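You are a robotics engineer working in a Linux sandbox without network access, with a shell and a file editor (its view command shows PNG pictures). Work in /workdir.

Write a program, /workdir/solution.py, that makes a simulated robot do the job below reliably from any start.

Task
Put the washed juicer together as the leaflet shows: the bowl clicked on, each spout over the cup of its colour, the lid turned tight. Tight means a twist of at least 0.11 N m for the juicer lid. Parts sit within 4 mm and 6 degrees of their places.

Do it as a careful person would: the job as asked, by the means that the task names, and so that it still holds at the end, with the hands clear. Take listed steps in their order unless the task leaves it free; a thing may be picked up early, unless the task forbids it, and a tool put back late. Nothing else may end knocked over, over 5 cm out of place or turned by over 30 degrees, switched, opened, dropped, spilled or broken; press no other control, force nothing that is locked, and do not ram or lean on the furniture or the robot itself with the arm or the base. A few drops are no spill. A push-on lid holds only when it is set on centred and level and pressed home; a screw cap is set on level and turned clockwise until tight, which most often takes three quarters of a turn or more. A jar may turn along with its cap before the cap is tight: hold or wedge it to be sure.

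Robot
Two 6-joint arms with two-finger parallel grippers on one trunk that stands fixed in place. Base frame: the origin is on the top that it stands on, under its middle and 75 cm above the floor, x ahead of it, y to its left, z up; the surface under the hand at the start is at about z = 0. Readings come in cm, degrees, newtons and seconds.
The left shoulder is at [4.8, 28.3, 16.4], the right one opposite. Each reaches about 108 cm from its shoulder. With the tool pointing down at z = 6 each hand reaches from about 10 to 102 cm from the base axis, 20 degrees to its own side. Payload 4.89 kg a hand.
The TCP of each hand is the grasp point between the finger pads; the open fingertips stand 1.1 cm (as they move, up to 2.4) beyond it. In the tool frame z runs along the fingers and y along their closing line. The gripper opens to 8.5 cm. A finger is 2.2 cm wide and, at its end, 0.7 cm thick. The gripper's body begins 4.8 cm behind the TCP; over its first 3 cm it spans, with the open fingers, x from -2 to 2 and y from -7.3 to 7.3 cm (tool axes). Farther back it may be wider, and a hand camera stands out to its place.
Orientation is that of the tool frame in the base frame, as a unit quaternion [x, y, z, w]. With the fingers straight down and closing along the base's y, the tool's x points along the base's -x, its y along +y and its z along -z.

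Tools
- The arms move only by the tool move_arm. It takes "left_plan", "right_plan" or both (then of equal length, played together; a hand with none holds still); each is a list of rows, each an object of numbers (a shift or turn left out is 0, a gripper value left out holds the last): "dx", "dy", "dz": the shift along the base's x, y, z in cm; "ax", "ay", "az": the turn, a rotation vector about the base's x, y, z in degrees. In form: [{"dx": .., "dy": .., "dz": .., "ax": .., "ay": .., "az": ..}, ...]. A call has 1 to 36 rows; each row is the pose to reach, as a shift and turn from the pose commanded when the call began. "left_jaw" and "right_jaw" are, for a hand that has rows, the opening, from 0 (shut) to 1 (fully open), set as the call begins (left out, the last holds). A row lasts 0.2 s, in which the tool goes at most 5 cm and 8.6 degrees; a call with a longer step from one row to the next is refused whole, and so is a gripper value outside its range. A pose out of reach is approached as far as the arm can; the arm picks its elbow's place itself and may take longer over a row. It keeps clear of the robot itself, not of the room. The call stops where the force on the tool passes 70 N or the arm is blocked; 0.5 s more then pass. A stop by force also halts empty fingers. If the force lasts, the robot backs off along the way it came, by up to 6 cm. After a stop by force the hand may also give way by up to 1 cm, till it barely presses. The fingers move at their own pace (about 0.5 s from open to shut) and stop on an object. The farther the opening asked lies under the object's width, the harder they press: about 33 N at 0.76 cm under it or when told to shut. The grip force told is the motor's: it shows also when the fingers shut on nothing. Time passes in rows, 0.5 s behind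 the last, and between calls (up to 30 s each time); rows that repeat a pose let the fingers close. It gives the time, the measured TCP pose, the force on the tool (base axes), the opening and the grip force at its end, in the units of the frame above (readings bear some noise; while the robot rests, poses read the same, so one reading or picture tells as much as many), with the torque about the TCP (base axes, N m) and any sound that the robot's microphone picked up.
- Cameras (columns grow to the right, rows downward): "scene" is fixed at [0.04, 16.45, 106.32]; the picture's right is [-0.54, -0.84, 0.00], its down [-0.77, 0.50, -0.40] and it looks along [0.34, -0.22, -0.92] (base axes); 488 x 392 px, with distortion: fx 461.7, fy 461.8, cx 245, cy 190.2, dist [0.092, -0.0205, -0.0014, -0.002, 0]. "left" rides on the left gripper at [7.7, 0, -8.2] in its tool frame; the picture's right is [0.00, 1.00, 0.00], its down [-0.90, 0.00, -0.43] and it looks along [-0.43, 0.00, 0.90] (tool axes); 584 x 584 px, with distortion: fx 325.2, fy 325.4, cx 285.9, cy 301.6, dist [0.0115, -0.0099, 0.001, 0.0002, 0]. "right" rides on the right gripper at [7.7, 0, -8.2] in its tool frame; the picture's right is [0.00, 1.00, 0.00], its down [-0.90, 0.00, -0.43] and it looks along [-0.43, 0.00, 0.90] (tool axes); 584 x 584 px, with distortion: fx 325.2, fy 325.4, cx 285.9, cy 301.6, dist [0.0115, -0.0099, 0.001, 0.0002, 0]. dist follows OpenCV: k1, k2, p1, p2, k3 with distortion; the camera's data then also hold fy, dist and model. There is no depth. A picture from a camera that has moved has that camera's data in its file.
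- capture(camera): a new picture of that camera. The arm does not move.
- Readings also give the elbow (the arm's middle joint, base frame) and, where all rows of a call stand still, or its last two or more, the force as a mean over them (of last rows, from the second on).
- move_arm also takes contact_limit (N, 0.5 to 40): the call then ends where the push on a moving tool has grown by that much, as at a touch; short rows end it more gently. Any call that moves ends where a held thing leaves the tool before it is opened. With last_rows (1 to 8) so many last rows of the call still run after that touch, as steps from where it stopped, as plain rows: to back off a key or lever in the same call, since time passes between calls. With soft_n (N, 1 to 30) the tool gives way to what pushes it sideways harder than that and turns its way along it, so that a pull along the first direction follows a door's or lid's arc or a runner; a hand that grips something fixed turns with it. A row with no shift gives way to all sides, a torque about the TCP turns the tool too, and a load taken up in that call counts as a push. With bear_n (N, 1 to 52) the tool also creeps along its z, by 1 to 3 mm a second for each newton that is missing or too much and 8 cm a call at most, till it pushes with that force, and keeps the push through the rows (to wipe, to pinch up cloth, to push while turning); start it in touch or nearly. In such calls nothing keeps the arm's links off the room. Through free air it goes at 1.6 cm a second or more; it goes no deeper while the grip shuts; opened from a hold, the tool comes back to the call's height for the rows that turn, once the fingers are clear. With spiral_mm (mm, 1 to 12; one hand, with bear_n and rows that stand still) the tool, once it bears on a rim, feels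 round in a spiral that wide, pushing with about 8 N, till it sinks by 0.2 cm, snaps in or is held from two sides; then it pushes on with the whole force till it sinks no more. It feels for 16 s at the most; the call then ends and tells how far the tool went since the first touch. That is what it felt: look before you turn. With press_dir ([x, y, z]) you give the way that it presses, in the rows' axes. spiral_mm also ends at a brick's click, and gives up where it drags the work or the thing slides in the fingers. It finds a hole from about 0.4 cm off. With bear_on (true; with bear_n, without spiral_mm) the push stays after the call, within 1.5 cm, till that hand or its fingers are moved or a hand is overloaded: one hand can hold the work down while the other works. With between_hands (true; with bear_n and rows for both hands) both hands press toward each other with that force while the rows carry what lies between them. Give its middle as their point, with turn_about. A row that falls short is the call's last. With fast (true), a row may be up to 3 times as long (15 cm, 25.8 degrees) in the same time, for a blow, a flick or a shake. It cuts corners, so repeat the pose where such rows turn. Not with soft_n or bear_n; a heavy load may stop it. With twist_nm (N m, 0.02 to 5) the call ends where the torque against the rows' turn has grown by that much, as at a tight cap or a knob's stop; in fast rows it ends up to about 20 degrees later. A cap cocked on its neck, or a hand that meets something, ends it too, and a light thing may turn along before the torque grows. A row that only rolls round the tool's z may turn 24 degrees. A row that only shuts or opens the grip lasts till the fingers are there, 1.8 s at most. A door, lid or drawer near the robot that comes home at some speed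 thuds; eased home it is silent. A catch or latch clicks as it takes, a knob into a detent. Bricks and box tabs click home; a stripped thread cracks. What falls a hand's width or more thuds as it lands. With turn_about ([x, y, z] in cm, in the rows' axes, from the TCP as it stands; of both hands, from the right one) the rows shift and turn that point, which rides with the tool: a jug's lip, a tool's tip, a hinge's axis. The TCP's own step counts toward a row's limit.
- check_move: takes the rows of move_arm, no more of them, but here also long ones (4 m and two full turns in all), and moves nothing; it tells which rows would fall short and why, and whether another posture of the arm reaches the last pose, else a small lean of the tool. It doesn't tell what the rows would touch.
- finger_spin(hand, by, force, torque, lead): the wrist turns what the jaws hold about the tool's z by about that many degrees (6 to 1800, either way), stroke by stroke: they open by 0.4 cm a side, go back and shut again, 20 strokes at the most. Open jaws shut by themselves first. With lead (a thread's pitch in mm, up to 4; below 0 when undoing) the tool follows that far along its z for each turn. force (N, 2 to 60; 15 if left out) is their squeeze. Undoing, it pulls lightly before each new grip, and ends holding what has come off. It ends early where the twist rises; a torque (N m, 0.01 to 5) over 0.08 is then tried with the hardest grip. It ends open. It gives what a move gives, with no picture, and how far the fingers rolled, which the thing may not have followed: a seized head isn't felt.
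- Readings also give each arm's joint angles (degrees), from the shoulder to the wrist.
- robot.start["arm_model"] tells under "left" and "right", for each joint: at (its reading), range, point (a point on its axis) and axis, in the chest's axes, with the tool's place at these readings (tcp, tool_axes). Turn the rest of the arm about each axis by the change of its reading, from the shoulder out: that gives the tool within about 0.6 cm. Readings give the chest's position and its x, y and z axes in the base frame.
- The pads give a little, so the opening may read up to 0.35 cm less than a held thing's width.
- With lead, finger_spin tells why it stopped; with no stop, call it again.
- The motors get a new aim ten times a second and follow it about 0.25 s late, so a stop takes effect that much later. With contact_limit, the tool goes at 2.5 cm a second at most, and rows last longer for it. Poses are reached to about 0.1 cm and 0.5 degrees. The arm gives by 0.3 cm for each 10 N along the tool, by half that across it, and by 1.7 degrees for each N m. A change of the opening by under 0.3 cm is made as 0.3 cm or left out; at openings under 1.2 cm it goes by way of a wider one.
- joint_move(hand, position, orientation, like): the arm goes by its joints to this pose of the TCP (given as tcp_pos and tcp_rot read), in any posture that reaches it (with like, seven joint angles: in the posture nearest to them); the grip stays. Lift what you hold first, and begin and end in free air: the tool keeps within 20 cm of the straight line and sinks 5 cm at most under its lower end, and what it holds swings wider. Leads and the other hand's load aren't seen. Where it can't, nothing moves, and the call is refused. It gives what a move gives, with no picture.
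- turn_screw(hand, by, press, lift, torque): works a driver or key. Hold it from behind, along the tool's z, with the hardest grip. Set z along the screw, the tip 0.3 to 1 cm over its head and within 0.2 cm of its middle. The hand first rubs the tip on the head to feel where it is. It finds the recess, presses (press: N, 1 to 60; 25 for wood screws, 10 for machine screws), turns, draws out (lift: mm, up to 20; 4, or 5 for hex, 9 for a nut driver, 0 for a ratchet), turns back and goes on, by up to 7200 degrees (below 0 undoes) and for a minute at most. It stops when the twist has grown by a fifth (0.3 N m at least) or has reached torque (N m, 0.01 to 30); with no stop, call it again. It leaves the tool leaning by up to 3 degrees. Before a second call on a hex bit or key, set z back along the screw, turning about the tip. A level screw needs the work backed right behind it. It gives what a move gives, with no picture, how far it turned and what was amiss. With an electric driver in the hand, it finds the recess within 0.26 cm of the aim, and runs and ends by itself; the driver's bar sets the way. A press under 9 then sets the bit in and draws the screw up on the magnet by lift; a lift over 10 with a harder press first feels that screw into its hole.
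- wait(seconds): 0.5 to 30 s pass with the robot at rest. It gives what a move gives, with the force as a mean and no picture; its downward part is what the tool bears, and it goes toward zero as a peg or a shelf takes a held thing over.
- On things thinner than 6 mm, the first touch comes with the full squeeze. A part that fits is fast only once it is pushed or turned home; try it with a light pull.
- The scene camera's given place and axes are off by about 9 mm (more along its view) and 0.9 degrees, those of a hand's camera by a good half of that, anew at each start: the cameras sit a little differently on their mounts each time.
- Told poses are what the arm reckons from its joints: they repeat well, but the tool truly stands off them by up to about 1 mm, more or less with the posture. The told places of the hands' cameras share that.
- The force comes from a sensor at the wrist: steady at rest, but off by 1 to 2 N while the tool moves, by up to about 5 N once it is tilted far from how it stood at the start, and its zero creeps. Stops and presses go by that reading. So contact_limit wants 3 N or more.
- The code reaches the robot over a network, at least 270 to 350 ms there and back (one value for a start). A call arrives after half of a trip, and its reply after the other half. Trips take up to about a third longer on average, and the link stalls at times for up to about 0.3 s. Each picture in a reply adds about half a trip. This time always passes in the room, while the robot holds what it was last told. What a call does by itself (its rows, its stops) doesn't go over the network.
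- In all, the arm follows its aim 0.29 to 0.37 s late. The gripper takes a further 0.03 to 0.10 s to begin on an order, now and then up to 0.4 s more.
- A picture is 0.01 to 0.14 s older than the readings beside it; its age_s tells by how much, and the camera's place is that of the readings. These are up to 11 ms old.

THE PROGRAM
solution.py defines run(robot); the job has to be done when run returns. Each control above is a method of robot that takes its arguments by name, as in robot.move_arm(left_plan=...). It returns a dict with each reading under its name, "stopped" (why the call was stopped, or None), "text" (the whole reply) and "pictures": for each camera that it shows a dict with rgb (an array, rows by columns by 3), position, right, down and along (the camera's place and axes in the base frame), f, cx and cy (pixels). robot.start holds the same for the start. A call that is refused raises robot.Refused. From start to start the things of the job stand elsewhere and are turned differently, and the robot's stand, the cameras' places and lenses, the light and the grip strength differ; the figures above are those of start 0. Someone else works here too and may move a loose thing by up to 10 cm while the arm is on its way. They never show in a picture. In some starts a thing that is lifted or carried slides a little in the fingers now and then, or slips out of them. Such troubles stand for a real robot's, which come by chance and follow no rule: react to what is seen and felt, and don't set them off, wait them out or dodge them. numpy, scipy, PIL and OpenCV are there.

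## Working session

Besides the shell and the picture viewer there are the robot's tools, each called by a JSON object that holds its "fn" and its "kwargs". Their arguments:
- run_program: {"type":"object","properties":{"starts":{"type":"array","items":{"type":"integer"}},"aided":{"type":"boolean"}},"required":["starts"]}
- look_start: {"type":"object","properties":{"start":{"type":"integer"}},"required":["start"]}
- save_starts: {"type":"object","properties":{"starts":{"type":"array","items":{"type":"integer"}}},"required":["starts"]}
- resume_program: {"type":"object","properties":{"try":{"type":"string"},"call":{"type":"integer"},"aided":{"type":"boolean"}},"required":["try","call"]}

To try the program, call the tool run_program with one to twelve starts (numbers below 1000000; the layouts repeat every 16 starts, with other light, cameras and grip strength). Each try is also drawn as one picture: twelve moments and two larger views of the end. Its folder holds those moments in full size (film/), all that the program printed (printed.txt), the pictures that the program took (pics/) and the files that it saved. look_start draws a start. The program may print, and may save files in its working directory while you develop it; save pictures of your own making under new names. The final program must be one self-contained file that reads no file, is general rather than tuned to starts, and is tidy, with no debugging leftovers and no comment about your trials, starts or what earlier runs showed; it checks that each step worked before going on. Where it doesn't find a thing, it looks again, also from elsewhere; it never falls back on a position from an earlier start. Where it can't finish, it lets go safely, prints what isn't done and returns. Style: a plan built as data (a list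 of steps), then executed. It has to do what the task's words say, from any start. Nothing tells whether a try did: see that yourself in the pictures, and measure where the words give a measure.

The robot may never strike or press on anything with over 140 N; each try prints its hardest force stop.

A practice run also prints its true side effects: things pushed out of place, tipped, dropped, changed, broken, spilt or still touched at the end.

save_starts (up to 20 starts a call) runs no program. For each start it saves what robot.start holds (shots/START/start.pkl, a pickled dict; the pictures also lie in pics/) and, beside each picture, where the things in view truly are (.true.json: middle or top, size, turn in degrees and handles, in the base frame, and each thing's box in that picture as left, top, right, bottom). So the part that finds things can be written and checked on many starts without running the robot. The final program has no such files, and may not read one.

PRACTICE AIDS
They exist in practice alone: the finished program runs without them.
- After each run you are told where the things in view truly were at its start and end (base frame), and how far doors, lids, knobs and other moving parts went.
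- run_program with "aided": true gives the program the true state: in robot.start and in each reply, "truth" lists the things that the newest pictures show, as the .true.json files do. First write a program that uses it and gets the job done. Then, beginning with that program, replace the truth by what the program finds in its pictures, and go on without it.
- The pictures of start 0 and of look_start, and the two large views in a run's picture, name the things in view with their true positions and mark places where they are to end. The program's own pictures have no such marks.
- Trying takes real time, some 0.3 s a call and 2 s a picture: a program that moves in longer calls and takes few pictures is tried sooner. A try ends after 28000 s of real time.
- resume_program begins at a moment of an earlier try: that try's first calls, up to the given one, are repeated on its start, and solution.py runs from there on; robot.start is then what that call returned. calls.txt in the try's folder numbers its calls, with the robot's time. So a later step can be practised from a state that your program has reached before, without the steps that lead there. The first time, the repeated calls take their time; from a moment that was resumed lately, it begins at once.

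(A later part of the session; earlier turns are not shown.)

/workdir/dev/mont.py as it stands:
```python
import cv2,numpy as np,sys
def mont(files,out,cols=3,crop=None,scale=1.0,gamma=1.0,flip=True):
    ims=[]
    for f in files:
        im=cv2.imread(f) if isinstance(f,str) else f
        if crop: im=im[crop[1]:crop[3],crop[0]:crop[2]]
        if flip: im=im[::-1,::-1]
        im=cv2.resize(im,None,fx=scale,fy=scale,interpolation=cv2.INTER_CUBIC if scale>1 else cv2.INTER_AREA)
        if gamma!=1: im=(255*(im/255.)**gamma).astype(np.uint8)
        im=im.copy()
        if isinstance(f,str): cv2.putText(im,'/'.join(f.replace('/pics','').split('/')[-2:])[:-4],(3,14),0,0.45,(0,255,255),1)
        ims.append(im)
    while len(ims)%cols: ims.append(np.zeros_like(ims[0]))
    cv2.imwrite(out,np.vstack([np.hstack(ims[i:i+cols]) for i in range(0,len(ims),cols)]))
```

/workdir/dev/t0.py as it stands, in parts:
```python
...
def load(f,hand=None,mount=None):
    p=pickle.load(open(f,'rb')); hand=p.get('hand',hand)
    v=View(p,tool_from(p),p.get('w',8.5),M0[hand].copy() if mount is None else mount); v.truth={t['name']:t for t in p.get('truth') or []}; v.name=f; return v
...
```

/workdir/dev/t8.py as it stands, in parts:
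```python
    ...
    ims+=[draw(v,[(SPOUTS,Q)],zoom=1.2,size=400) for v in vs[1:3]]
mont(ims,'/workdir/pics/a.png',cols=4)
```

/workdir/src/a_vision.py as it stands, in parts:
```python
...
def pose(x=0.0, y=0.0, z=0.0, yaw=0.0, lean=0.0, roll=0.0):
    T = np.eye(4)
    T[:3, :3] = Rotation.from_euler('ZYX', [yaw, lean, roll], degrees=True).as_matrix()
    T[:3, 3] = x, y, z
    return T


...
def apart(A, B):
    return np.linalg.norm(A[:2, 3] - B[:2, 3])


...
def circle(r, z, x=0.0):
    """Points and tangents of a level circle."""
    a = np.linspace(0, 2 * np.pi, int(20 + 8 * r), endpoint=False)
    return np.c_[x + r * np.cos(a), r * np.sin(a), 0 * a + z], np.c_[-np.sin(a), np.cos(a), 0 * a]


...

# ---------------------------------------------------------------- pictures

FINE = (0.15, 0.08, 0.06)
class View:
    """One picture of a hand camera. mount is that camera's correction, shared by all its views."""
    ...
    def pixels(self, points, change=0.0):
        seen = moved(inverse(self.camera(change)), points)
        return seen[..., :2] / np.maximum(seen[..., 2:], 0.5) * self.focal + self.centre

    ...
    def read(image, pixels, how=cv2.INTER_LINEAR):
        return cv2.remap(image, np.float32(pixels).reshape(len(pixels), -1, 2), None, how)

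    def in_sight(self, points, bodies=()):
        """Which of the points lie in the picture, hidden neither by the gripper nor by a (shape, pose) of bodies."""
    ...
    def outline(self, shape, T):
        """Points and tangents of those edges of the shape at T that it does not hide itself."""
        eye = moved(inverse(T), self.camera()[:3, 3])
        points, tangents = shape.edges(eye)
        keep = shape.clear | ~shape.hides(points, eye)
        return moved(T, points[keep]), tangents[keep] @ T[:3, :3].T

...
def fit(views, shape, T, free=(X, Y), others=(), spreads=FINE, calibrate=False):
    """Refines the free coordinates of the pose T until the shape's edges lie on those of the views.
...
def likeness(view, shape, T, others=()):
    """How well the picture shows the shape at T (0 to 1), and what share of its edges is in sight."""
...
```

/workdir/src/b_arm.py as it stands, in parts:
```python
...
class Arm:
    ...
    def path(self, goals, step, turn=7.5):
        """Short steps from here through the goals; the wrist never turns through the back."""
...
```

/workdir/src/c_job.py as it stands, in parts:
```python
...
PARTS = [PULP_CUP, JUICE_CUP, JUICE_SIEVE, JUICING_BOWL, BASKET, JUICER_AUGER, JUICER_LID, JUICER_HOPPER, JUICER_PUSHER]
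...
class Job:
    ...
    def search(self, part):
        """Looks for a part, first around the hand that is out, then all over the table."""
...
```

```bash
cd /workdir; python3 - <<'E'
import pickle,collections,re
for s in(8,6,3):
    log=pickle.load(open(f'runs/010_start{s}/log.pkl','rb'))
    c=[(i,kw,r) for i,(n,kw,r) in enumerate(log) if n=='check_move']
    print(s,len(c))
    for i,kw,r in c[-81:][:4]+c[-2:]:
        rows=[k for k in kw.values() if isinstance(k,list)][0]
        print('  ',i,[[round(x,1) for x in row.values()] for row in rows][::2],r['text'].split('\n')[0][:330])
E
grep '#' runs/010_start15/trace.txt | cut -c1-250
```

```text
8 430
   485 [[0.3, -29.1, -7.9, -0.2, 0.0, 0.1], [0.3, -29.1, -27.6, -0.2, 0.0, 0.1]] every row is in reach
   486 [[7.4, -50.2, -7.9, -0.2, 0.0, -3.0], [7.4, -50.2, -18.6, -0.2, 0.0, -3.0]] left hand would fall short: row 1, 2, 3, 4 (row 1: the arm would meet the other arm; short by 6.4 cm and 0.0 degrees; no clear posture reaches the last pose from here; it does with the tool turned by [-11.0, -10.0, 0.0] degrees about the base axes)
   487 [[7.4, -50.2, -7.9, -0.2, -0.0, 12.0], [7.4, -50.2, -18.6, -0.2, -0.0, 12.0]] left hand would fall short: row 1, 2, 3, 4 (row 1: the arm would meet the other arm; short by 6.4 cm and 1.0 degrees; no clear posture reaches the last pose from here; it does with the tool turned by [-15.0, -3.0, 0.0] degrees about the base axes)
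   488 [[7.4, -50.2, -7.9, -0.2, 0.0, -18.0], [7.4, -50.2, -18.6, -0.2, 0.0, -18.0]] left hand would fall short: row 1, 2, 3, 4 (row 1: the arm would meet the other arm; short by 7.0 cm and 3.0 degrees; no clear posture reaches the last pose from here; it does with the tool turned by [-5.0, -14.0, 0.0] degrees about the base axes)
   564 [[0.7, -29.8, -7.9, 10.3, 18.2, -59.2], [0.7, -29.8, -27.5, 10.3, 18.2, -59.2]] every row is in reach
   565 [[7.8, -51.0, -7.9, 10.8, 18.0, -62.3], [7.8, -51.0, -18.6, 10.8, 18.0, -62.3]] left hand would fall short: row 1, 2, 3, 4 (row 1: the arm would meet the other arm; short by 13.2 cm and 17.0 degrees; no clear posture reaches the last pose from here)
6 364
   360 [[-3.3, 59.8, -19.0, -10.3, 6.1, 116.8], [-3.3, 59.8, -27.2, -10.3, 6.1, 116.8]] right hand would fall short: row 1, 2, 3, 4 (row 1: the arm would meet the other arm; short by 11.1 cm and 21.0 degrees; no clear posture reaches the last pose from here; it does with the tool turned by [14.0, -26.0, 5.0] degrees about the base axes)
   361 [[0.8, 15.1, -19.0, 15.6, 15.8, -89.2], [0.8, 15.1, -32.8, 15.6, 15.8, -89.2]] every row is in reach
   362 [[0.8, 16.4, -19.0, -15.8, 15.6, 88.8], [0.8, 16.4, -32.8, -15.8, 15.6, 88.8]] every row is in reach
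   363 [[-2.6, 59.8, -19.0, -4.9, 19.6, 26.9], [-2.6, 59.8, -27.2, -4.9, 19.6, 26.9]] right hand would fall short: row 1, 2, 3, 4 (row 1: the arm would meet the other arm; short by 11.3 cm and 6.0 degrees; no clear posture reaches the last pose from here; it does with the tool turned by [8.0, 28.0, -7.0] degrees about the base axes)
   439 [[0.4, 16.3, -19.0, -21.0, 11.9, 118.4], [0.4, 16.3, -32.8, -21.0, 11.9, 118.4]] every row is in reach
   440 [[0.6, 16.3, -19.0, -18.4, 13.9, 103.6], [0.6, 16.3, -32.8, -18.4, 13.9, 103.6]] every row is in reach
3 423
   458 [[-4.3, 12.2, -9.2, -0.3, 0.1, -29.8], [-4.3, 12.2, -26.9, -0.3, 0.1, -29.8]] every row is in reach
   459 [[7.3, 48.0, -9.2, -0.3, -0.0, 0.3], [7.3, 48.0, -17.8, -0.3, -0.0, 0.3]] right hand would fall short: row 1, 2, 3, 4 (row 1: the arm would meet the other arm; short by 11.9 cm and 0.0 degrees; no clear posture reaches the last pose from here; it does with the tool turned by [21.0, -21.0, 0.0] degrees about the base axes)
   460 [[-5.5, 12.7, -9.2, -0.3, 0.0, -14.8], [-5.5, 12.7, -26.9, -0.3, 0.0, -14.8]] every row is in reach
   461 [[-3.4, 11.5, -9.2, -0.3, 0.1, -44.8], [-3.4, 11.5, -26.9, -0.3, 0.1, -44.8]] every row is in reach
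   537 [[-2.4, 6.1, -9.2, -5.5, 8.9, 60.1], [-2.4, 6.1, -26.8, -5.5, 8.9, 60.1]] every row is in reach
   538 [[2.8, 44.5, -9.2, -0.2, 0.3, -104.7], [2.8, 44.5, -17.8, -0.2, 0.3, -104.7]] right hand would fall short: row 1, 2, 3, 4 (row 1: the arm would meet the other arm; short by 5.7 cm and 13.0 degrees; no clear posture reaches the last pose from here; it does with the tool turned by [14.0, -4.0, 0.0] degrees about the base axes)
   # base left [ 25.73   1.03   0.   178.97   0.     0.  ] [ 0.66  0.25  0.28 -0.1   0.16 -0.22]
   # hits [('bowl', 0.64, [39.3, 38.2, 0.5]), ('auger', 0.58, [27.1, 25.5, 0.6]), ('hopper', 0.79, [23.5, 37.9, 0.6]), ('pusher', 0.55, [18.1, 27.0, 0.7])]
   # base right [ 25.8    0.87   0.   178.93   0.     0.  ] [-0.16 -0.07 -0.24  0.14  0.08  0.02]
   # hits [('hopper', 0.79, [23.5, 37.9, 0.6]), ('bowl', 0.64, [39.3, 38.2, 0.5]), ('auger', 0.58, [27.1, 25.5, 0.6]), ('pusher', 0.55, [18.1, 27.0, 0.7]), ('juice cup', 0.66, [25.9, -16.4, 0.4]), ('sieve', 0.65, [31.7, -32.6, 0.4]), ('strainer baske
   # hits [('hopper', 0.79, [23.5, 37.9, 0.6]), ('juice cup', 0.66, [25.9, -16.4, 0.4]), ('sieve', 0.65, [31.7, -32.6, 0.4]), ('bowl', 0.64, [39.3, 38.2, 0.5]), ('strainer basket', 0.64, [19.9, -34.2, 0.3]), ('auger', 0.58, [27.1, 25.5, 0.6]), ('push
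   # hits [('hopper', 0.79, [23.5, 37.9, 0.6]), ('strainer basket', 0.68, [19.9, -34.2, 0.3]), ('sieve', 0.67, [31.7, -32.6, 0.4]), ('juice cup', 0.66, [25.9, -16.4, 0.4]), ('bowl', 0.64, [39.3, 38.2, 0.5]), ('auger', 0.58, [27.1, 25.5, 0.6]), ('push
   # hits [('hopper', 0.8, [23.5, 37.9, 0.6]), ('strainer basket', 0.68, [19.9, -34.2, 0.3]), ('sieve', 0.67, [31.7, -32.6, 0.4]), ('juice cup', 0.66, [25.9, -16.4, 0.4]), ('bowl', 0.65, [39.3, 38.2, 0.5]), ('auger', 0.59, [27.1, 25.5, 0.7]), ('pushe
   # hits [('hopper', 0.8, [23.5, 37.9, 0.6]), ('strainer basket', 0.68, [19.9, -34.2, 0.3]), ('sieve', 0.67, [31.7, -32.6, 0.4]), ('juice cup', 0.66, [25.9, -16.4, 0.4]), ('bowl', 0.65, [39.3, 38.2, 0.5]), ('auger', 0.59, [27.1, 25.5, 0.7]), ('pushe
   # hits [('hopper', 0.81, [23.5, 37.9, 0.6]), ('juice cup', 0.75, [25.9, -16.2, 0.4]), ('lid', 0.71, [38.2, -19.6, 0.4]), ('strainer basket', 0.68, [19.9, -34.2, 0.3]), ('sieve', 0.67, [31.7, -32.6, 0.4]), ('bowl', 0.65, [39.3, 38.2, 0.5]), ('auger
## Trouble: the pulp cup was not found.
   # hits [('hopper', 0.81, [23.5, 37.9, 0.6]), ('juice cup', 0.75, [25.9, -16.2, 0.4]), ('lid', 0.71, [38.2, -19.6, 0.4]), ('strainer basket', 0.68, [19.9, -34.2, 0.3]), ('sieve', 0.67, [31.7, -32.6, 0.4]), ('bowl', 0.65, [39.3, 38.2, 0.5]), ('auger
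   # grip pulp cup right 7.2 0 0 [np.int64(0), np.int64(180)] 2
   # confirm pulp cup 0.69 [ 40.9  -34.06   0.34   0.     0.     0.  ] [-0.    0.04]
   # confirm pulp cup 0.61 [ 40.93 -34.08   0.34   0.     0.     0.  ] [ 0.03 -0.02]
   # shut 5.77
   # reconsider 0.63 0.67 [-0.07  0.   -0.    0.    0.26  0.  ]
   # reconsider 0.7 0.73 [-0.12  0.   -0.03  0.    1.28  0.  ]
   # assembly (0.9028003268771702, np.float64(0.4639175257731959))
   # lowered pulp cup True 0.07 [-0.04  0.02]
   # bottom True
   # reconsider 0.9 0.9 [ 0.03 -0.    0.12  0.   -0.26 -0.04]
   # check pulp cup 0.9 [-9.74 -0.04  0.7   0.    0.    0.  ]
   # grip juice cup right 4.04 0 0 [np.int64(0), np.int64(180)] 2
   # confirm juice cup 0.8 [ 25.9  -16.33   0.4    0.     0.     0.  ] [ 0.01 -0.17]
   # confirm juice cup 0.82 [ 25.88 -16.37   0.4    0.     0.     0.  ] [-0.02 -0.04]
   # shut 5.64
   # reconsider 0.63 0.81 [-0.08  0.   -0.16  0.    0.33  0.  ]
   # reconsider 0.8 0.8 [-0.09  0.   -0.02  0.    0.68  0.  ]
   # assembly (0.5750848596746271, np.float64(0.6502463054187192))
   # lowered juice cup True -0.05 [ 0.07 -0.04]
   # bottom True
   # reconsider 0.93 0.92 [ 0.06 -0.    0.09  0.   -0.47 -0.02]
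   # check juice cup 0.93 [9.71 0.06 0.7  0.   0.   0.  ]
   # grip sieve right 6.57 0 0 [np.int64(0), np.int64(180)] 2
   # confirm sieve 0.89 [ 31.72 -32.56   0.36   0.     0.     0.  ] [0.02 0.06]
   # confirm sieve 0.88 [ 31.76 -32.56   0.36   0.     0.     0.  ] [ 0.04 -0.  ]
   # shut 5.89
   # reconsider 0.85 0.87 [-0.06  0.    0.    0.   -0.59  0.  ]
   # reconsider 0.8 0.8 [-0.11  0.    0.08  0.   -0.04  0.  ]
   # assembly (0.7345620406301399, np.float64(0.6397306397306397))
   # lowered sieve True 0.02 [ 0.01 -0.01]
   # bottom True
   # reconsider 0.77 0.77 [-0.01 -0.02  0.12  0.13  1.35 -0.75]
   # check sieve 0.77 [9.81 0.04 5.8  0.   0.   0.  ]
   # grip bowl left 10.72 10 -1 [np.int64(300), np.int64(300)] 6
   # confirm bowl 0.78 [39.38 38.31  0.53 15.35  0.    0.  ] [0.08 0.08]
   # confirm bowl 0.69 [39.43 38.33  0.53 15.35  0.    0.  ] [0.05 0.02]
   # shut 0.43
   # reconsider 0.64 0.75 [ 0.18 -0.03 -0.15 -0.06 -0.35  0.06]
   # reconsider 0.42 0.73 [-0.43  0.05 -0.14  0.35  2.51  2.32]
   # assembly (0.5925586841724537, np.float64(0.40601503759398494))
   # lowered bowl True 0.05 [ 0.02 -0.05]
   # bottom True
   # reconsider 0.86 0.86 [ 0.   -0.02 -0.01  0.   -0.05 -0.32]
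   # check bowl 0.86 [-0.02  0.06  8.1  -3.26  0.    0.  ]
   # reconsider 0.85 0.86 [-0.   -0.02 -0.05  0.   -0.01 -0.36]
   # check bowl 0.85 [-0.03  0.09  8.   -3.27  0.    0.  ]
   # grip strainer basket right 9.4 0 -1 [np.int64(120), np.int64(180)] 25
   # confirm strainer basket 0.75 [ 19.87 -34.17   0.33   0.     0.     0.  ] [0.   0.03]
   # confirm strainer basket 0.75 [ 19.88 -34.18   0.33   0.     0.     0.  ] [ 0.   -0.01]
   # shut 0.47
   # reconsider 0.63 0.8 [0.12 0.06 0.01 0.   0.13 0.22]
   # reconsider 0.27 0.84 [ 0.59 -1.13 -0.01  0.48 -6.   -9.8 ]
   # assembly (0.7626011195680265, np.float64(0.6931216931216931))
   # lowered strainer basket True 0.1 [-0.06 -0.02]
   # bottom True
   # reconsider 0.89 0.89 [ 0.    0.    0.06 -0.    0.1  -0.  ]
   # check strainer basket 0.89 [-0.03  0.05  9.4   0.    0.    0.  ]
## Trouble: the auger is out of reach.
## Trouble: the auger is out of reach.
## Trouble: the auger is out of reach.
## Trouble: the auger is out of reach.
## Trouble: the auger is out of reach.
## Not done: set the auger on the shaft; set the lid on the bowl; turn the lid tight; set the hopper on the lid; set the pusher in the chute.
```

```bash
cd /workdir && for s in 3 5 8; do echo == $s; grep '#' runs/010_start$s/trace.txt | grep -v -e 'bottom' -e 'out of reach' | sed 's/np.float64//g; s/np.int64//g; s/  */ /g' | cut -c1-420 | awk '/hits/{print;next}{printf "%s;", substr($0,4,75)} /check/{print ""}' ; done
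```

```text
== 3
base left [ 39.38 -0.73 0. -179.98 0. 0. ] [-0.14 -0.22 0.46 0.27 0.42 -0.0; # hits [('bowl', 0.58, [42.8, 27.6, 0.4]), ('auger', 0.57, [31.7, 20.3, 0.4]), ('hopper', 0.83, [22.1, 35.1, 0.4]), ('pusher', 0.66, [22.7, 21.9, 0.4])]
base right [ 39.35 -0.7 0. -179.93 0. 0. ] [ 0.03 0.34 0.24 -0.39 0.08 -0.0; # hits [('hopper', 0.83, [22.1, 35.1, 0.4]), ('pusher', 0.66, [22.7, 21.9, 0.4]), ('bowl', 0.58, [42.8, 27.6, 0.4]), ('auger', 0.57, [31.7, 20.3, 0.4]), ('pulp cup', 0.67, [45.3, -39.5, 0.3]), ('juice cup', 0.83, [29.6, -22.4, 0.4]), ('sieve', 0.85, [36.2, -37.7, 0.3]), ('strainer basket', 0.73, [25.3, -35.9, 0.3]), ('lid', 0.8, [43.1, -25.1, 0.4])]
grip pulp cup right 7.36 0 0 [(0), (180)] 2;confirm pulp cup 0.75 [ 45.34 -39.49 0.33 0. 0. 0. ] [0.02 0.02];confirm pulp cup 0.77 [ 45.32 -39.5 0.33 0. 0. 0. ] [-0.02 -0.02];shut 5.76;reconsider 0.74 0.72 [-0.08 0. -0.01 0. 1.3 0. ];reconsider 0.79 0.79 [-0.03 0. -0.04 0. 0.06 0. ];assembly (0.9377677303621139, (0.4484536082474227));lowered pulp cup True -0.01 [ 0.06 -0.05];reconsider 0.94 0.94 [ 0.04 -0. 0.13 0. -0.41 -0.05];check pulp cup 0.94 [-9.82 0.11 0.7 -0. 0. 0. ];
grip juice cup right 5.04 0 0 [(0), (180)] 2;confirm juice cup 0.88 [ 29.57 -22.41 0.37 0. 0. 0. ] [-0.03 -0.01];confirm juice cup 0.88 [ 29.53 -22.41 0.37 0. 0. 0. ] [-0.04 0. ];shut 5.69;reconsider 0.7 0.83 [-0.12 0. -0.05 0. 0.33 0. ];reconsider 0.79 0.82 [ 0.07 0. -0.06 0. -0. 0. ];assembly (0.561709628385656, (0.6666666666666666));lowered juice cup True 0.04 [ 0.04 -0.01];reconsider 0.95 0.95 [ 0.02 -0.01 0.06 0. -0.09 -0.1 ];check juice cup 0.95 [ 9.71 0.04 0.7 -0. 0. 0. ];
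grip sieve right 7.03 0 0 [(0), (180)] 2;confirm sieve 0.94 [ 36.2 -37.71 0.34 0. 0. 0. ] [0.02 0.01];confirm sieve 0.92 [ 36.22 -37.69 0.34 0. 0. 0. ] [0.02 0.02];shut 5.89;reconsider 0.88 0.88 [-0.03 0. -0.01 0. 0.04 0. ];reconsider 0.7 0.69 [-0.41 0. 0.42 0. 3.45 0. ];assembly (0.7305465156051714, (0.6700680272108843));lowered sieve True 0.06 [0.02 0.02];reconsider 0.87 0.87 [0.01 0.01 0.09 0. 0.18 0.36];check sieve 0.87 [ 9.72 0.06 5.8 -0. 0. 0. ];
grip bowl left 6.77 0 1 [(165), (165)] 12;confirm bowl 0.8 [ 42.8 27.6 0.38 -91.18 0. 0. ] [0.01 0. ];confirm bowl 0.65 [ 42.82 27.58 0.38 -91.18 0. 0. ] [ 0.02 -0.02];shut 0.4;reconsider 0.56 0.65 [ 0.11 -0.12 0.03 -0. 0.31 -0.47];reconsider 0.6 0.64 [ 0.03 0.12 -0.03 -0. -0.09 0.3 ];assembly (0.8258482712965746, (0.579064587973274));lowered bowl True 0.15 [-0.02 0.06];reconsider 0.89 0.89 [-0. -0. 0.06 -0. 0.14 -0.02];check bowl 0.89 [ 0.01 0.04 8.1 -1.17 0. 0. ];
reconsider 0.9 0.9 [-0. 0. 0.02 -0. 0.07 0. ];check bowl 0.9 [-0.01 0. 8. -1.24 0. 0. ];
Not done: set the strainer basket in the bowl; set the auger on the shaft; ;== 5
base left [ 27.9 8.9 0. 176.55 0. 0. ] [ 0. -0.09 -0.21 -0.14 0.4 -0.52]; # hits [('juice cup', 0.69, [19.5, -3.6, 0.0]), ('bowl', 0.64, [38.5, 37.5, 0.3]), ('auger', 0.59, [27.5, 29.9, 0.3]), ('lid', 0.63, [38.3, -14.8, 0.4]), ('pusher', 0.68, [18.5, 31.4, 0.3])]
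base right [ 27.85 8.9 0. 176.52 0. 0. ] [ 0.38 -0.23 0.42 0.41 0.75 0.47]; # hits [('juice cup', 0.69, [19.5, -3.6, 0.0]), ('pusher', 0.68, [18.5, 31.4, 0.3]), ('bowl', 0.64, [38.5, 37.5, 0.3]), ('lid', 0.63, [38.3, -14.8, 0.4]), ('auger', 0.59, [27.5, 29.9, 0.3]), ('pulp cup', 0.68, [41.5, -26.8, 0.4]), ('juice cup', 0.78, [19.5, -3.7, 0.0]), ('sieve', 0.83, [31.7, -27.6, 0.4]), ('strainer basket', 0.72, [20.5, -27.4, 0.3]), ('lid', 0.75, [38.2, -14.8, 0.4])]
grip pulp cup right 7.26 0 0 [(0), (180)] 2;confirm pulp cup 0.76 [ 41.5 -26.8 0.38 0. 0. 0. ] [-0. 0.03];confirm pulp cup 0.77 [ 41.47 -26.82 0.38 0. 0. 0. ] [-0.03 -0.02];shut 5.71;reconsider 0.71 0.75 [-0.07 0. -0.02 0. 0.33 0. ];reconsider 0.84 0.85 [-0.02 0. -0.07 0. 0.26 0. ];assembly (0.9440885890613903, (0.4607329842931937));lowered pulp cup True 0.04 [ 0.03 -0.04];reconsider 0.95 0.95 [ 0. 0.01 0.08 -0. 0.09 0.14];check pulp cup 0.95 [-9.84 0.02 0.7 0. 0. 0. ];
grip juice cup right 3.8 0 0 [(0), (180)] 2;confirm juice cup 0.89 [19.4 -3.67 0.03 0. 0. 0. ] [-0.08 0.04];confirm juice cup 0.86 [19.39 -3.66 0.03 0. 0. 0. ] [-0.02 0.02];shut 5.71;reconsider 0.8 0.85 [ 0.01 0. -0.16 0. 0.18 0. ];reconsider 0.66 0.84 [-0.01 0. -0.23 0. 0.22 0. ];assembly (0.8617473255504261, (0.5472636815920398));lowered juice cup True -0.08 [-0.02 0.01];reconsider 0.94 0.94 [ 0. 0.01 0.01 -0. 0.01 0.15];check juice cup 0.94 [ 9.74 -0.01 0.7 0. 0. 0. ];
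grip sieve right 7.03 0 0 [(0), (180)] 2;confirm sieve 0.08 [ 31.91 -29.39 0.36 0. 0. 0. ] [ 0.19 -1.78];Trouble: the sieve is not where it was.; # hits [('lid', 0.75, [38.2, -14.8, 0.4]), ('strainer basket', 0.72, [20.5, -27.4, 0.3]), ('pusher', 0.68, [18.5, 31.4, 0.3]), ('bowl', 0.64, [38.5, 37.5, 0.3]), ('auger', 0.59, [27.5, 29.9, 0.3]), ('sieve', 0.86, [40.6, -27.8, 0.3]), ('strainer basket', 0.77, [20.5, -27.4, 0.3]), ('lid', 0.73, [38.2, -14.8, 0.4])]
grip sieve right 7.34 0 0 [(0), (180)] 2;confirm sieve 0.93 [ 40.66 -27.77 0.3 0. 0. 0. ] [ 0.02 -0.01];confirm sieve 0.91 [ 40.68 -27.76 0.3 0. 0. 0. ] [0.02 0.01];shut 5.89;reconsider 0.91 0.91 [-0.02 0. 0.04 0. 0.18 0. ];reconsider 0.88 0.9 [0.03 0. 0.02 0. 0.26 0. ];assembly (0.8930648803710938, (0.5821917808219178));lowered sieve True -0.04 [-0.02 -0.01];reconsider 0.88 0.88 [-0.01 0.01 0.07 0. 0.79 0.44];check sieve 0.88 [ 9.75 -0.02 5.8 0. 0. 0. ];
grip bowl left 8.78 10 1 [(180), (180)] 30;confirm bowl 0.86 [ 38.49 37.47 0.34 -90.2 0. 0. ] [-0.02 0.01];confirm bowl 0.76 [ 38.45 37.48 0.34 -90.2 0. 0. ] [-0.05 0.01];shut 0.52;reconsider 0.64 0.75 [-0.06 0.07 0.11 0.07 -0.54 0.43];reconsider 0.61 0.78 [-0.16 -0.1 -0.04 0.01 0.47 0.06];assembly (0.7957620141713042, (0.5177304964539007));lowered bowl True 0.09 [-0.02 0. ];reconsider 0.9 0.91 [-0. 0. 0.08 0. 0.15 0.03];check bowl 0.9 [0.01 0. 8.1 1.41 0. 0. ];
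reconsider 0.92 0.92 [-0.01 0. 0.03 0. 0.18 0. ];check bowl 0.92 [ 0.02 -0.01 8. 1.52 0. 0. ];
Not done: set the strainer basket in the bowl; set the auger on the shaft; ;== 8
base left [ 39.41 -6.28 0. -93.12 0. 0. ] [ 0.41 0.29 -0.2 -0.11 0.2 -0.1 ]; # hits [('bowl', 0.57, [45.4, 22.2, 0.3]), ('auger', 0.54, [32.3, 14.8, 0.4]), ('hopper', 0.71, [30.0, 32.0, 0.4]), ('pusher', 0.6, [23.3, 16.3, 0.5])]
base right [ 39.43 -6.25 0. -93.26 0. 0. ] [ 0.49 -0.41 -0.18 -0.36 -0.25 0; # hits [('hopper', 0.71, [30.0, 32.0, 0.4]), ('pusher', 0.6, [23.3, 16.3, 0.5]), ('bowl', 0.57, [45.4, 22.2, 0.3]), ('auger', 0.54, [32.3, 14.8, 0.4]), ('pulp cup', 0.67, [45.8, -44.2, 0.3]), ('juice cup', 0.83, [28.5, -30.4, 0.3]), ('sieve', 0.84, [36.6, -42.7, 0.3]), ('strainer basket', 0.73, [25.4, -42.4, 0.3]), ('lid', 0.75, [43.1, -29.9, 0.4])]
grip pulp cup right 8.44 0 0 [(0), (165)] 2;confirm pulp cup 0.77 [ 45.84 -44.21 0.27 0. 0. 0. ] [ 0.06 -0.01];confirm pulp cup 0.7 [ 45.82 -44.16 0.27 0. 0. 0. ] [-0.02 0.04];shut 5.77;reconsider 0.62 0.69 [-0.16 0. 0.04 0. 0.43 0. ];reconsider 0.55 0.76 [-0.24 0. -0.01 0. 1.23 0. ];assembly (0.8968633551346629, (0.48223350253807107));lowered pulp cup True -0.01 [ 0.06 -0. ];reconsider 0.93 0.92 [ 0.06 -0.08 0.19 -0. -0.29 -0.81];check pulp cup 0.93 [-9.84 0.08 0.7 0. 0. 0. ];
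grip juice cup right 6.63 0 0 [(0), (165)] 2;confirm juice cup 0.88 [ 28.51 -30.39 0.33 0. 0. 0. ] [-0. -0.03];confirm juice cup 0.86 [ 28.53 -30.37 0.33 0. 0. 0. ] [0.02 0.01];shut 5.74;reconsider 0.79 0.83 [-0.1 0. -0.01 0. 0.18 0. ];reconsider 0.64 0.85 [-0.17 0. -0.06 0. 0.25 0. ];assembly (0.7783391372017239, (0.45098039215686275));lowered juice cup True 0.01 [-0.05 -0.01];reconsider 0.92 0.92 [ 0.01 -0.02 0.02 -0. -0.04 -0.28];check juice cup 0.92 [9.82 0.02 0.7 0. 0. 0. ];
grip sieve right 7.9 0 0 [(0), (150)] 2;confirm sieve 0.94 [ 36.6 -42.69 0.31 0. 0. 0. ] [ 0.04 -0.01];confirm sieve 0.9 [ 36.63 -42.7 0.31 0. 0. 0. ] [ 0.03 -0.01];shut 5.89;reconsider 0.73 0.86 [-0.15 0. 0.3 0. 1.11 0. ];reconsider 0.84 0.86 [ 0.05 0. -0.08 0. -0.74 0. ];assembly (0.8602928305571934, (0.5578947368421052));lowered sieve True 0.17 [-0.04 0.01];reconsider 0.86 0.86 [-0. 0. 0.06 0. 0.53 0.53];check sieve 0.86 [9.78 0.03 5.8 0. 0. 0. ];
grip bowl left 7.33 0 -1 [(210), (210)] 2;confirm bowl 0.81 [ 45.41 22.22 0.33 100.94 0. 0. ] [-0.03 0.01];confirm bowl 0.7 [ 45.43 22.2 0.33 100.94 0. 0. ] [ 0.02 -0.02];shut 0.4;reconsider 0.66 0.73 [-0.1 0.09 0.12 -0. 0.13 0.01];reconsider 0.58 0.63 [0.07 0.04 0.16 0. 0.1 0.18];assembly (0.8517150317921358, (0.5978021978021978));lowered bowl True -0.06 [ 0.03 -0.03];reconsider 0.87 0.87 [-0.02 -0. 0.05 -0. 0.26 -0.04];check bowl 0.87 [ 0.05 0.02 8.1 -0.91 0. 0. ];
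reconsider 0.86 0.87 [-0.02 -0. 0.02 -0. 0.26 -0.04];check bowl 0.86 [ 0.01 0.04 8. -0.93 0. 0. ];
grip strainer basket right 8.21 0 -1 [(75), (90)] 17;confirm strainer basket 0.8 [ 25.36 -42.47 0.32 0. 0. 0. ] [-0.01 -0.02];confirm strainer basket 0.77 [ 25.39 -42.47 0.32 0. 0. 0. ] [0.03 0. ];shut 0.47;reconsider 0.6 0.78 [-0. -0.05 0.11 0. 0.11 0.89];reconsider 0.72 0.81 [ 0.16 -0.03 -0.01 0.01 -0.61 -0.31];assembly (0.7649753159099348, (0.8164179104477612));lowered strainer basket True 0.05 [-0.01 -0.02];reconsider 0.9 0.9 [-0. -0.01 0.06 0. 0.02 -0.01];check strainer basket 0.9 [0. 0.05 9.4 0. 0. 0. ];
Not done: set the auger on the shaft; set the lid on the bowl; turn the lid;
```

View /workdir/runs/010_start15/film.png

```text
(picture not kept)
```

```bash
cd /workdir/dev && cat > lg.py <<'E'
import sys,pickle,glob,time,re,importlib.util
sys.path[:0]=['/workdir/dev']
import numpy as np,cv2
from mont import mont
G={'note':lambda *a:None,'__name__':'sol'}
exec(''.join(open(f'/workdir/src/{f}.py').read() for f in('a_vision','b_arm','c_job')),G)
globals().update({k:v for k,v in G.items() if k!='__name__'})
np.set_printoptions(suppress=True,precision=2,linewidth=200)
NAMES=dict(zip(['pulp cup','juice cup','juice sieve','juicing bowl','strainer basket','auger','juicer lid','hopper','pusher'],PARTS))
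def hand_of(r,h):
    T=pose(*r[h+'_tcp_pos']); T[:3,:3]=Rotation.from_quat(r[h+'_tcp_rot']).as_matrix()*(-1,1,-1); return T
class Run:
    def __init__(s,d,mounts=True):
        s.d=d=d if d[0]=='/' else '/workdir/runs/'+d; s.log=pickle.load(open(d+'/log.pkl','rb')); s.trace=open(d+'/trace.txt').read().split('\n')
        s.M={h:np.zeros(6) for h in('left','right')}; s.base={}; s.notes={}; i=0
        for l in s.trace:
            if l[:1].isdigit(): i=int(l.split()[0])
            elif l.strip(): s.notes.setdefault(i,[]).append(l.strip('# '))
            m=re.match(r'\s+# base (\w+) \[(.*?)\] \[(.*?)\]',l)
            if m:
                s.base[m[1]]=pose(*map(float,m[2].split()))
                if mounts: s.M[m[1]][:]=list(map(float,m[3].split()))
        s.caps=[]; last=s.log[0][2]; s.last={}
        for i,(n,kw,r) in enumerate(s.log):
            if n=='capture': s.caps.append(i); s.last[i]=last
            elif 'left_tcp_pos' in r: last=r
    def view(s,i):
        n,kw,r=s.log[i]; h=kw['camera']; last=s.last[i]
        v=View(r['pictures'][h],hand_of(last,h),last[h+'_gripper_width'],s.M[h]); v.side=h; v.i=i; v.hand=hand_of(last,h); v.w=last[h+'_gripper_width']
        v.truth={t['name']:t for t in r.get('truth') or []}; return v
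    def find(s,pat):
        """capture indices just before notes that match"""
        return [max(c for c in s.caps if c<=i) for i,L in s.notes.items() if any(re.search(pat,l) for l in L)]
def tpose(t): return pose(t['centre'][0],t['centre'][1],t['foot_top_z'][0],t['yaw'])
def draw(v,items,zoom=None,size=584,gamma=.7,others=(),mask=True):
    im=(255*v.rgb[:,:,::-1]**gamma).astype(np.uint8).copy()
    if mask: im[cv2.morphologyEx(v.open,cv2.MORPH_GRADIENT,np.ones((2,2)))>0]=(0,0,255)
    A=np.array([[size/584,0,0],[0,size/584,0]])
    if zoom is not None:
        px=v.pixels(v.outline(*items[0])[0]).clip(0,584); c=(px.max(0)+px.min(0))/2; sc=size/((px.max(0)-px.min(0)).max()*zoom+1); A=np.array([[sc,0,size/2-sc*c[0]],[0,sc,size/2-sc*c[1]]])
    im=cv2.warpAffine(im,A,(size,size),flags=cv2.INTER_CUBIC)
    for k,(s,T) in enumerate(items):
        P,_=v.outline(s,T); P=P[v.in_sight(P,others)]
        for q in v.pixels(P)@A[:,:2].T+A[:,2]: cv2.circle(im,(int(round(q[0])),int(round(q[1]))),1,[(0,255,0),(0,255,255),(255,0,255)][k%3],-1)
    return im
E
cat > t9.py <<'E'
from lg import *
ims=[]
for d in sys.argv[1:]:
    R=Run(d); H=R.find('^hits')[:2]
    for k in H:
        vs=[R.view(i) for i in [c for c in R.caps if c<=k][-4:]]; truth={}
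        for v in vs: truth.update(v.truth)
        print(d,vs[0].side,'faint',[round(float(v.faint),4) for v in vs],[R.log[v.i][2]['pictures'][v.side].get('age_s') for v in vs]); items=[]
        for n,p in NAMES.items():
            if n not in truth or truth[n]['centre'][1]*(1 if vs[0].side=='left' else -1)<-5: continue
            T=tpose(truth[n]); T,q=fit(vs,p.shape,T,(X,Y,Z),spreads=(.25,*FINE)); L=np.array([likeness(v,p.shape,T) for v in vs]); items.append((p.shape,T))
            own=[fit([v],p.shape,T) for v in vs]
            print(f'  {n:16s} q {q:.2f} z {T[2,3]:.2f} L',L[:,0],'sh',L[:,1],'own q',np.array([o[1] for o in own]),'d',np.array([apart(o[0],T) for o in own]))
        ims+=[draw(v,items,size=440) for v in vs]
mont(ims[:12],'/workdir/pics/a.png',cols=4)
E
python3 t9.py 010_start15 010_start5
```

```text
010_start15 left faint [0.0139, 0.013, 0.0123, 0.0123] [0.026, 0.023, 0.046, 0.041]
  juicing bowl     q 0.55 z 0.53 L [0.65 0.74 0.83 0.78] sh [1. 1. 1. 1.] own q [0.45 0.54 0.65 0.59] d [0.02 0.04 0.01 0.03]
  auger            q 0.53 z 0.65 L [0.66 0.7  0.63 0.61] sh [1. 1. 1. 1.] own q [0.52 0.53 0.52 0.54] d [0.01 0.01 0.01 0.03]
  hopper           q 0.69 z 0.60 L [0.87 0.91 0.92 0.93] sh [0.91 1.   1.   1.  ] own q [0.74 0.72 0.7  0.74] d [0.02 0.03 0.02 0.05]
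  pusher           q 0.50 z 0.68 L [0.73 0.83 0.68 0.18] sh [1.   1.   0.74 1.  ] own q [0.53 0.72 0.56 0.3 ] d [0.03 0.03 0.02 0.06]
010_start15 right faint [0.0123, 0.0115, 0.0112, 0.011] [0.034, 0.034, 0.024, 0.046]
  pulp cup         q 0.34 z 0.12 L [0.72 0.71 0.71 0.65] sh [1. 1. 1. 1.] own q [0.34 0.35 0.37 0.35] d [0.08 0.07 0.05 0.09]
  juice cup        q 0.49 z 0.40 L [0.93 0.89 0.84 0.84] sh [1.   1.   1.   0.75] own q [0.58 0.51 0.47 0.43] d [0.04 0.01 0.04 0.02]
  juice sieve      q 0.51 z 0.36 L [0.78 0.85 0.82 0.85] sh [1. 1. 1. 1.] own q [0.5  0.51 0.56 0.49] d [0.03 0.01 0.03 0.01]
  strainer basket  q 0.52 z 0.28 L [0.74 0.8  0.8  0.74] sh [0.79 1.   0.82 1.  ] own q [0.46 0.56 0.6  0.52] d [0.04 0.01 0.03 0.  ]
  juicer lid       q 0.43 z 0.44 L [0.84 0.79 0.69 0.75] sh [1. 1. 1. 1.] own q [0.46 0.4  0.4  0.49] d [0.05 0.01 0.04 0.02]
010_start5 left faint [0.0108, 0.0106, 0.01, 0.0097] [0.108, 0.108, 0.108, 0.13]
  juice cup        q 0.62 z 0.03 L [0.85 0.89 0.   0.  ] sh [1.   0.31 0.   0.  ] own q [0.63 0.68 0.   0.  ] d [0.01 0.06 0.   0.  ]
  juicing bowl     q 0.52 z 0.35 L [0.7  0.79 0.87 0.81] sh [1. 1. 1. 1.] own q [0.45 0.51 0.6  0.53] d [0.01 0.02 0.01 0.01]
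  auger            q 0.52 z 0.32 L [0.64 0.71 0.72 0.57] sh [1. 1. 1. 1.] own q [0.5  0.53 0.53 0.52] d [0.02 0.03 0.02 0.01]
  hopper           q 0.73 z 0.39 L [0.94 0.88 0.93 0.95] sh [0.41 1.   1.   1.  ] own q [0.84 0.72 0.73 0.71] d [0.02 0.01 0.01 0.01]
  pusher           q 0.59 z 0.33 L [0.75 0.85 0.86 0.65] sh [1.   1.   0.93 1.  ] own q [0.56 0.64 0.68 0.57] d [0.01 0.02 0.01 0.03]
010_start5 right faint [0.0094, 0.0089, 0.0081, 0.0081] [0.124, 0.115, 0.135, 0.133]
  pulp cup         q 0.59 z 0.38 L [0.72 0.79 0.78 0.77] sh [1. 1. 1. 1.] own q [0.58 0.61 0.62 0.6 ] d [0.06 0.01 0.03 0.01]
  juice cup        q 0.68 z 0.04 L [0.91 0.87 0.   0.  ] sh [1. 1. 0. 0.] own q [0.71 0.68 0.   0.  ] d [0.01 0.01 0.   0.  ]
  juice sieve      q 0.76 z 0.36 L [0.89 0.93 0.91 0.89] sh [1. 1. 1. 1.] own q [0.76 0.81 0.8  0.76] d [0.02 0.02 0.03 0.02]
  strainer basket  q 0.66 z 0.35 L [0.83 0.85 0.88 0.61] sh [1.   1.   0.84 1.  ] own q [0.71 0.73 0.74 0.56] d [0.02 0.02 0.04 0.01]
  juicer lid       q 0.67 z 0.43 L [0.87 0.86 0.82 0.8 ] sh [1. 1. 1. 1.] own q [0.63 0.68 0.68 0.72] d [0.02 0.02 0.03 0.02]
```

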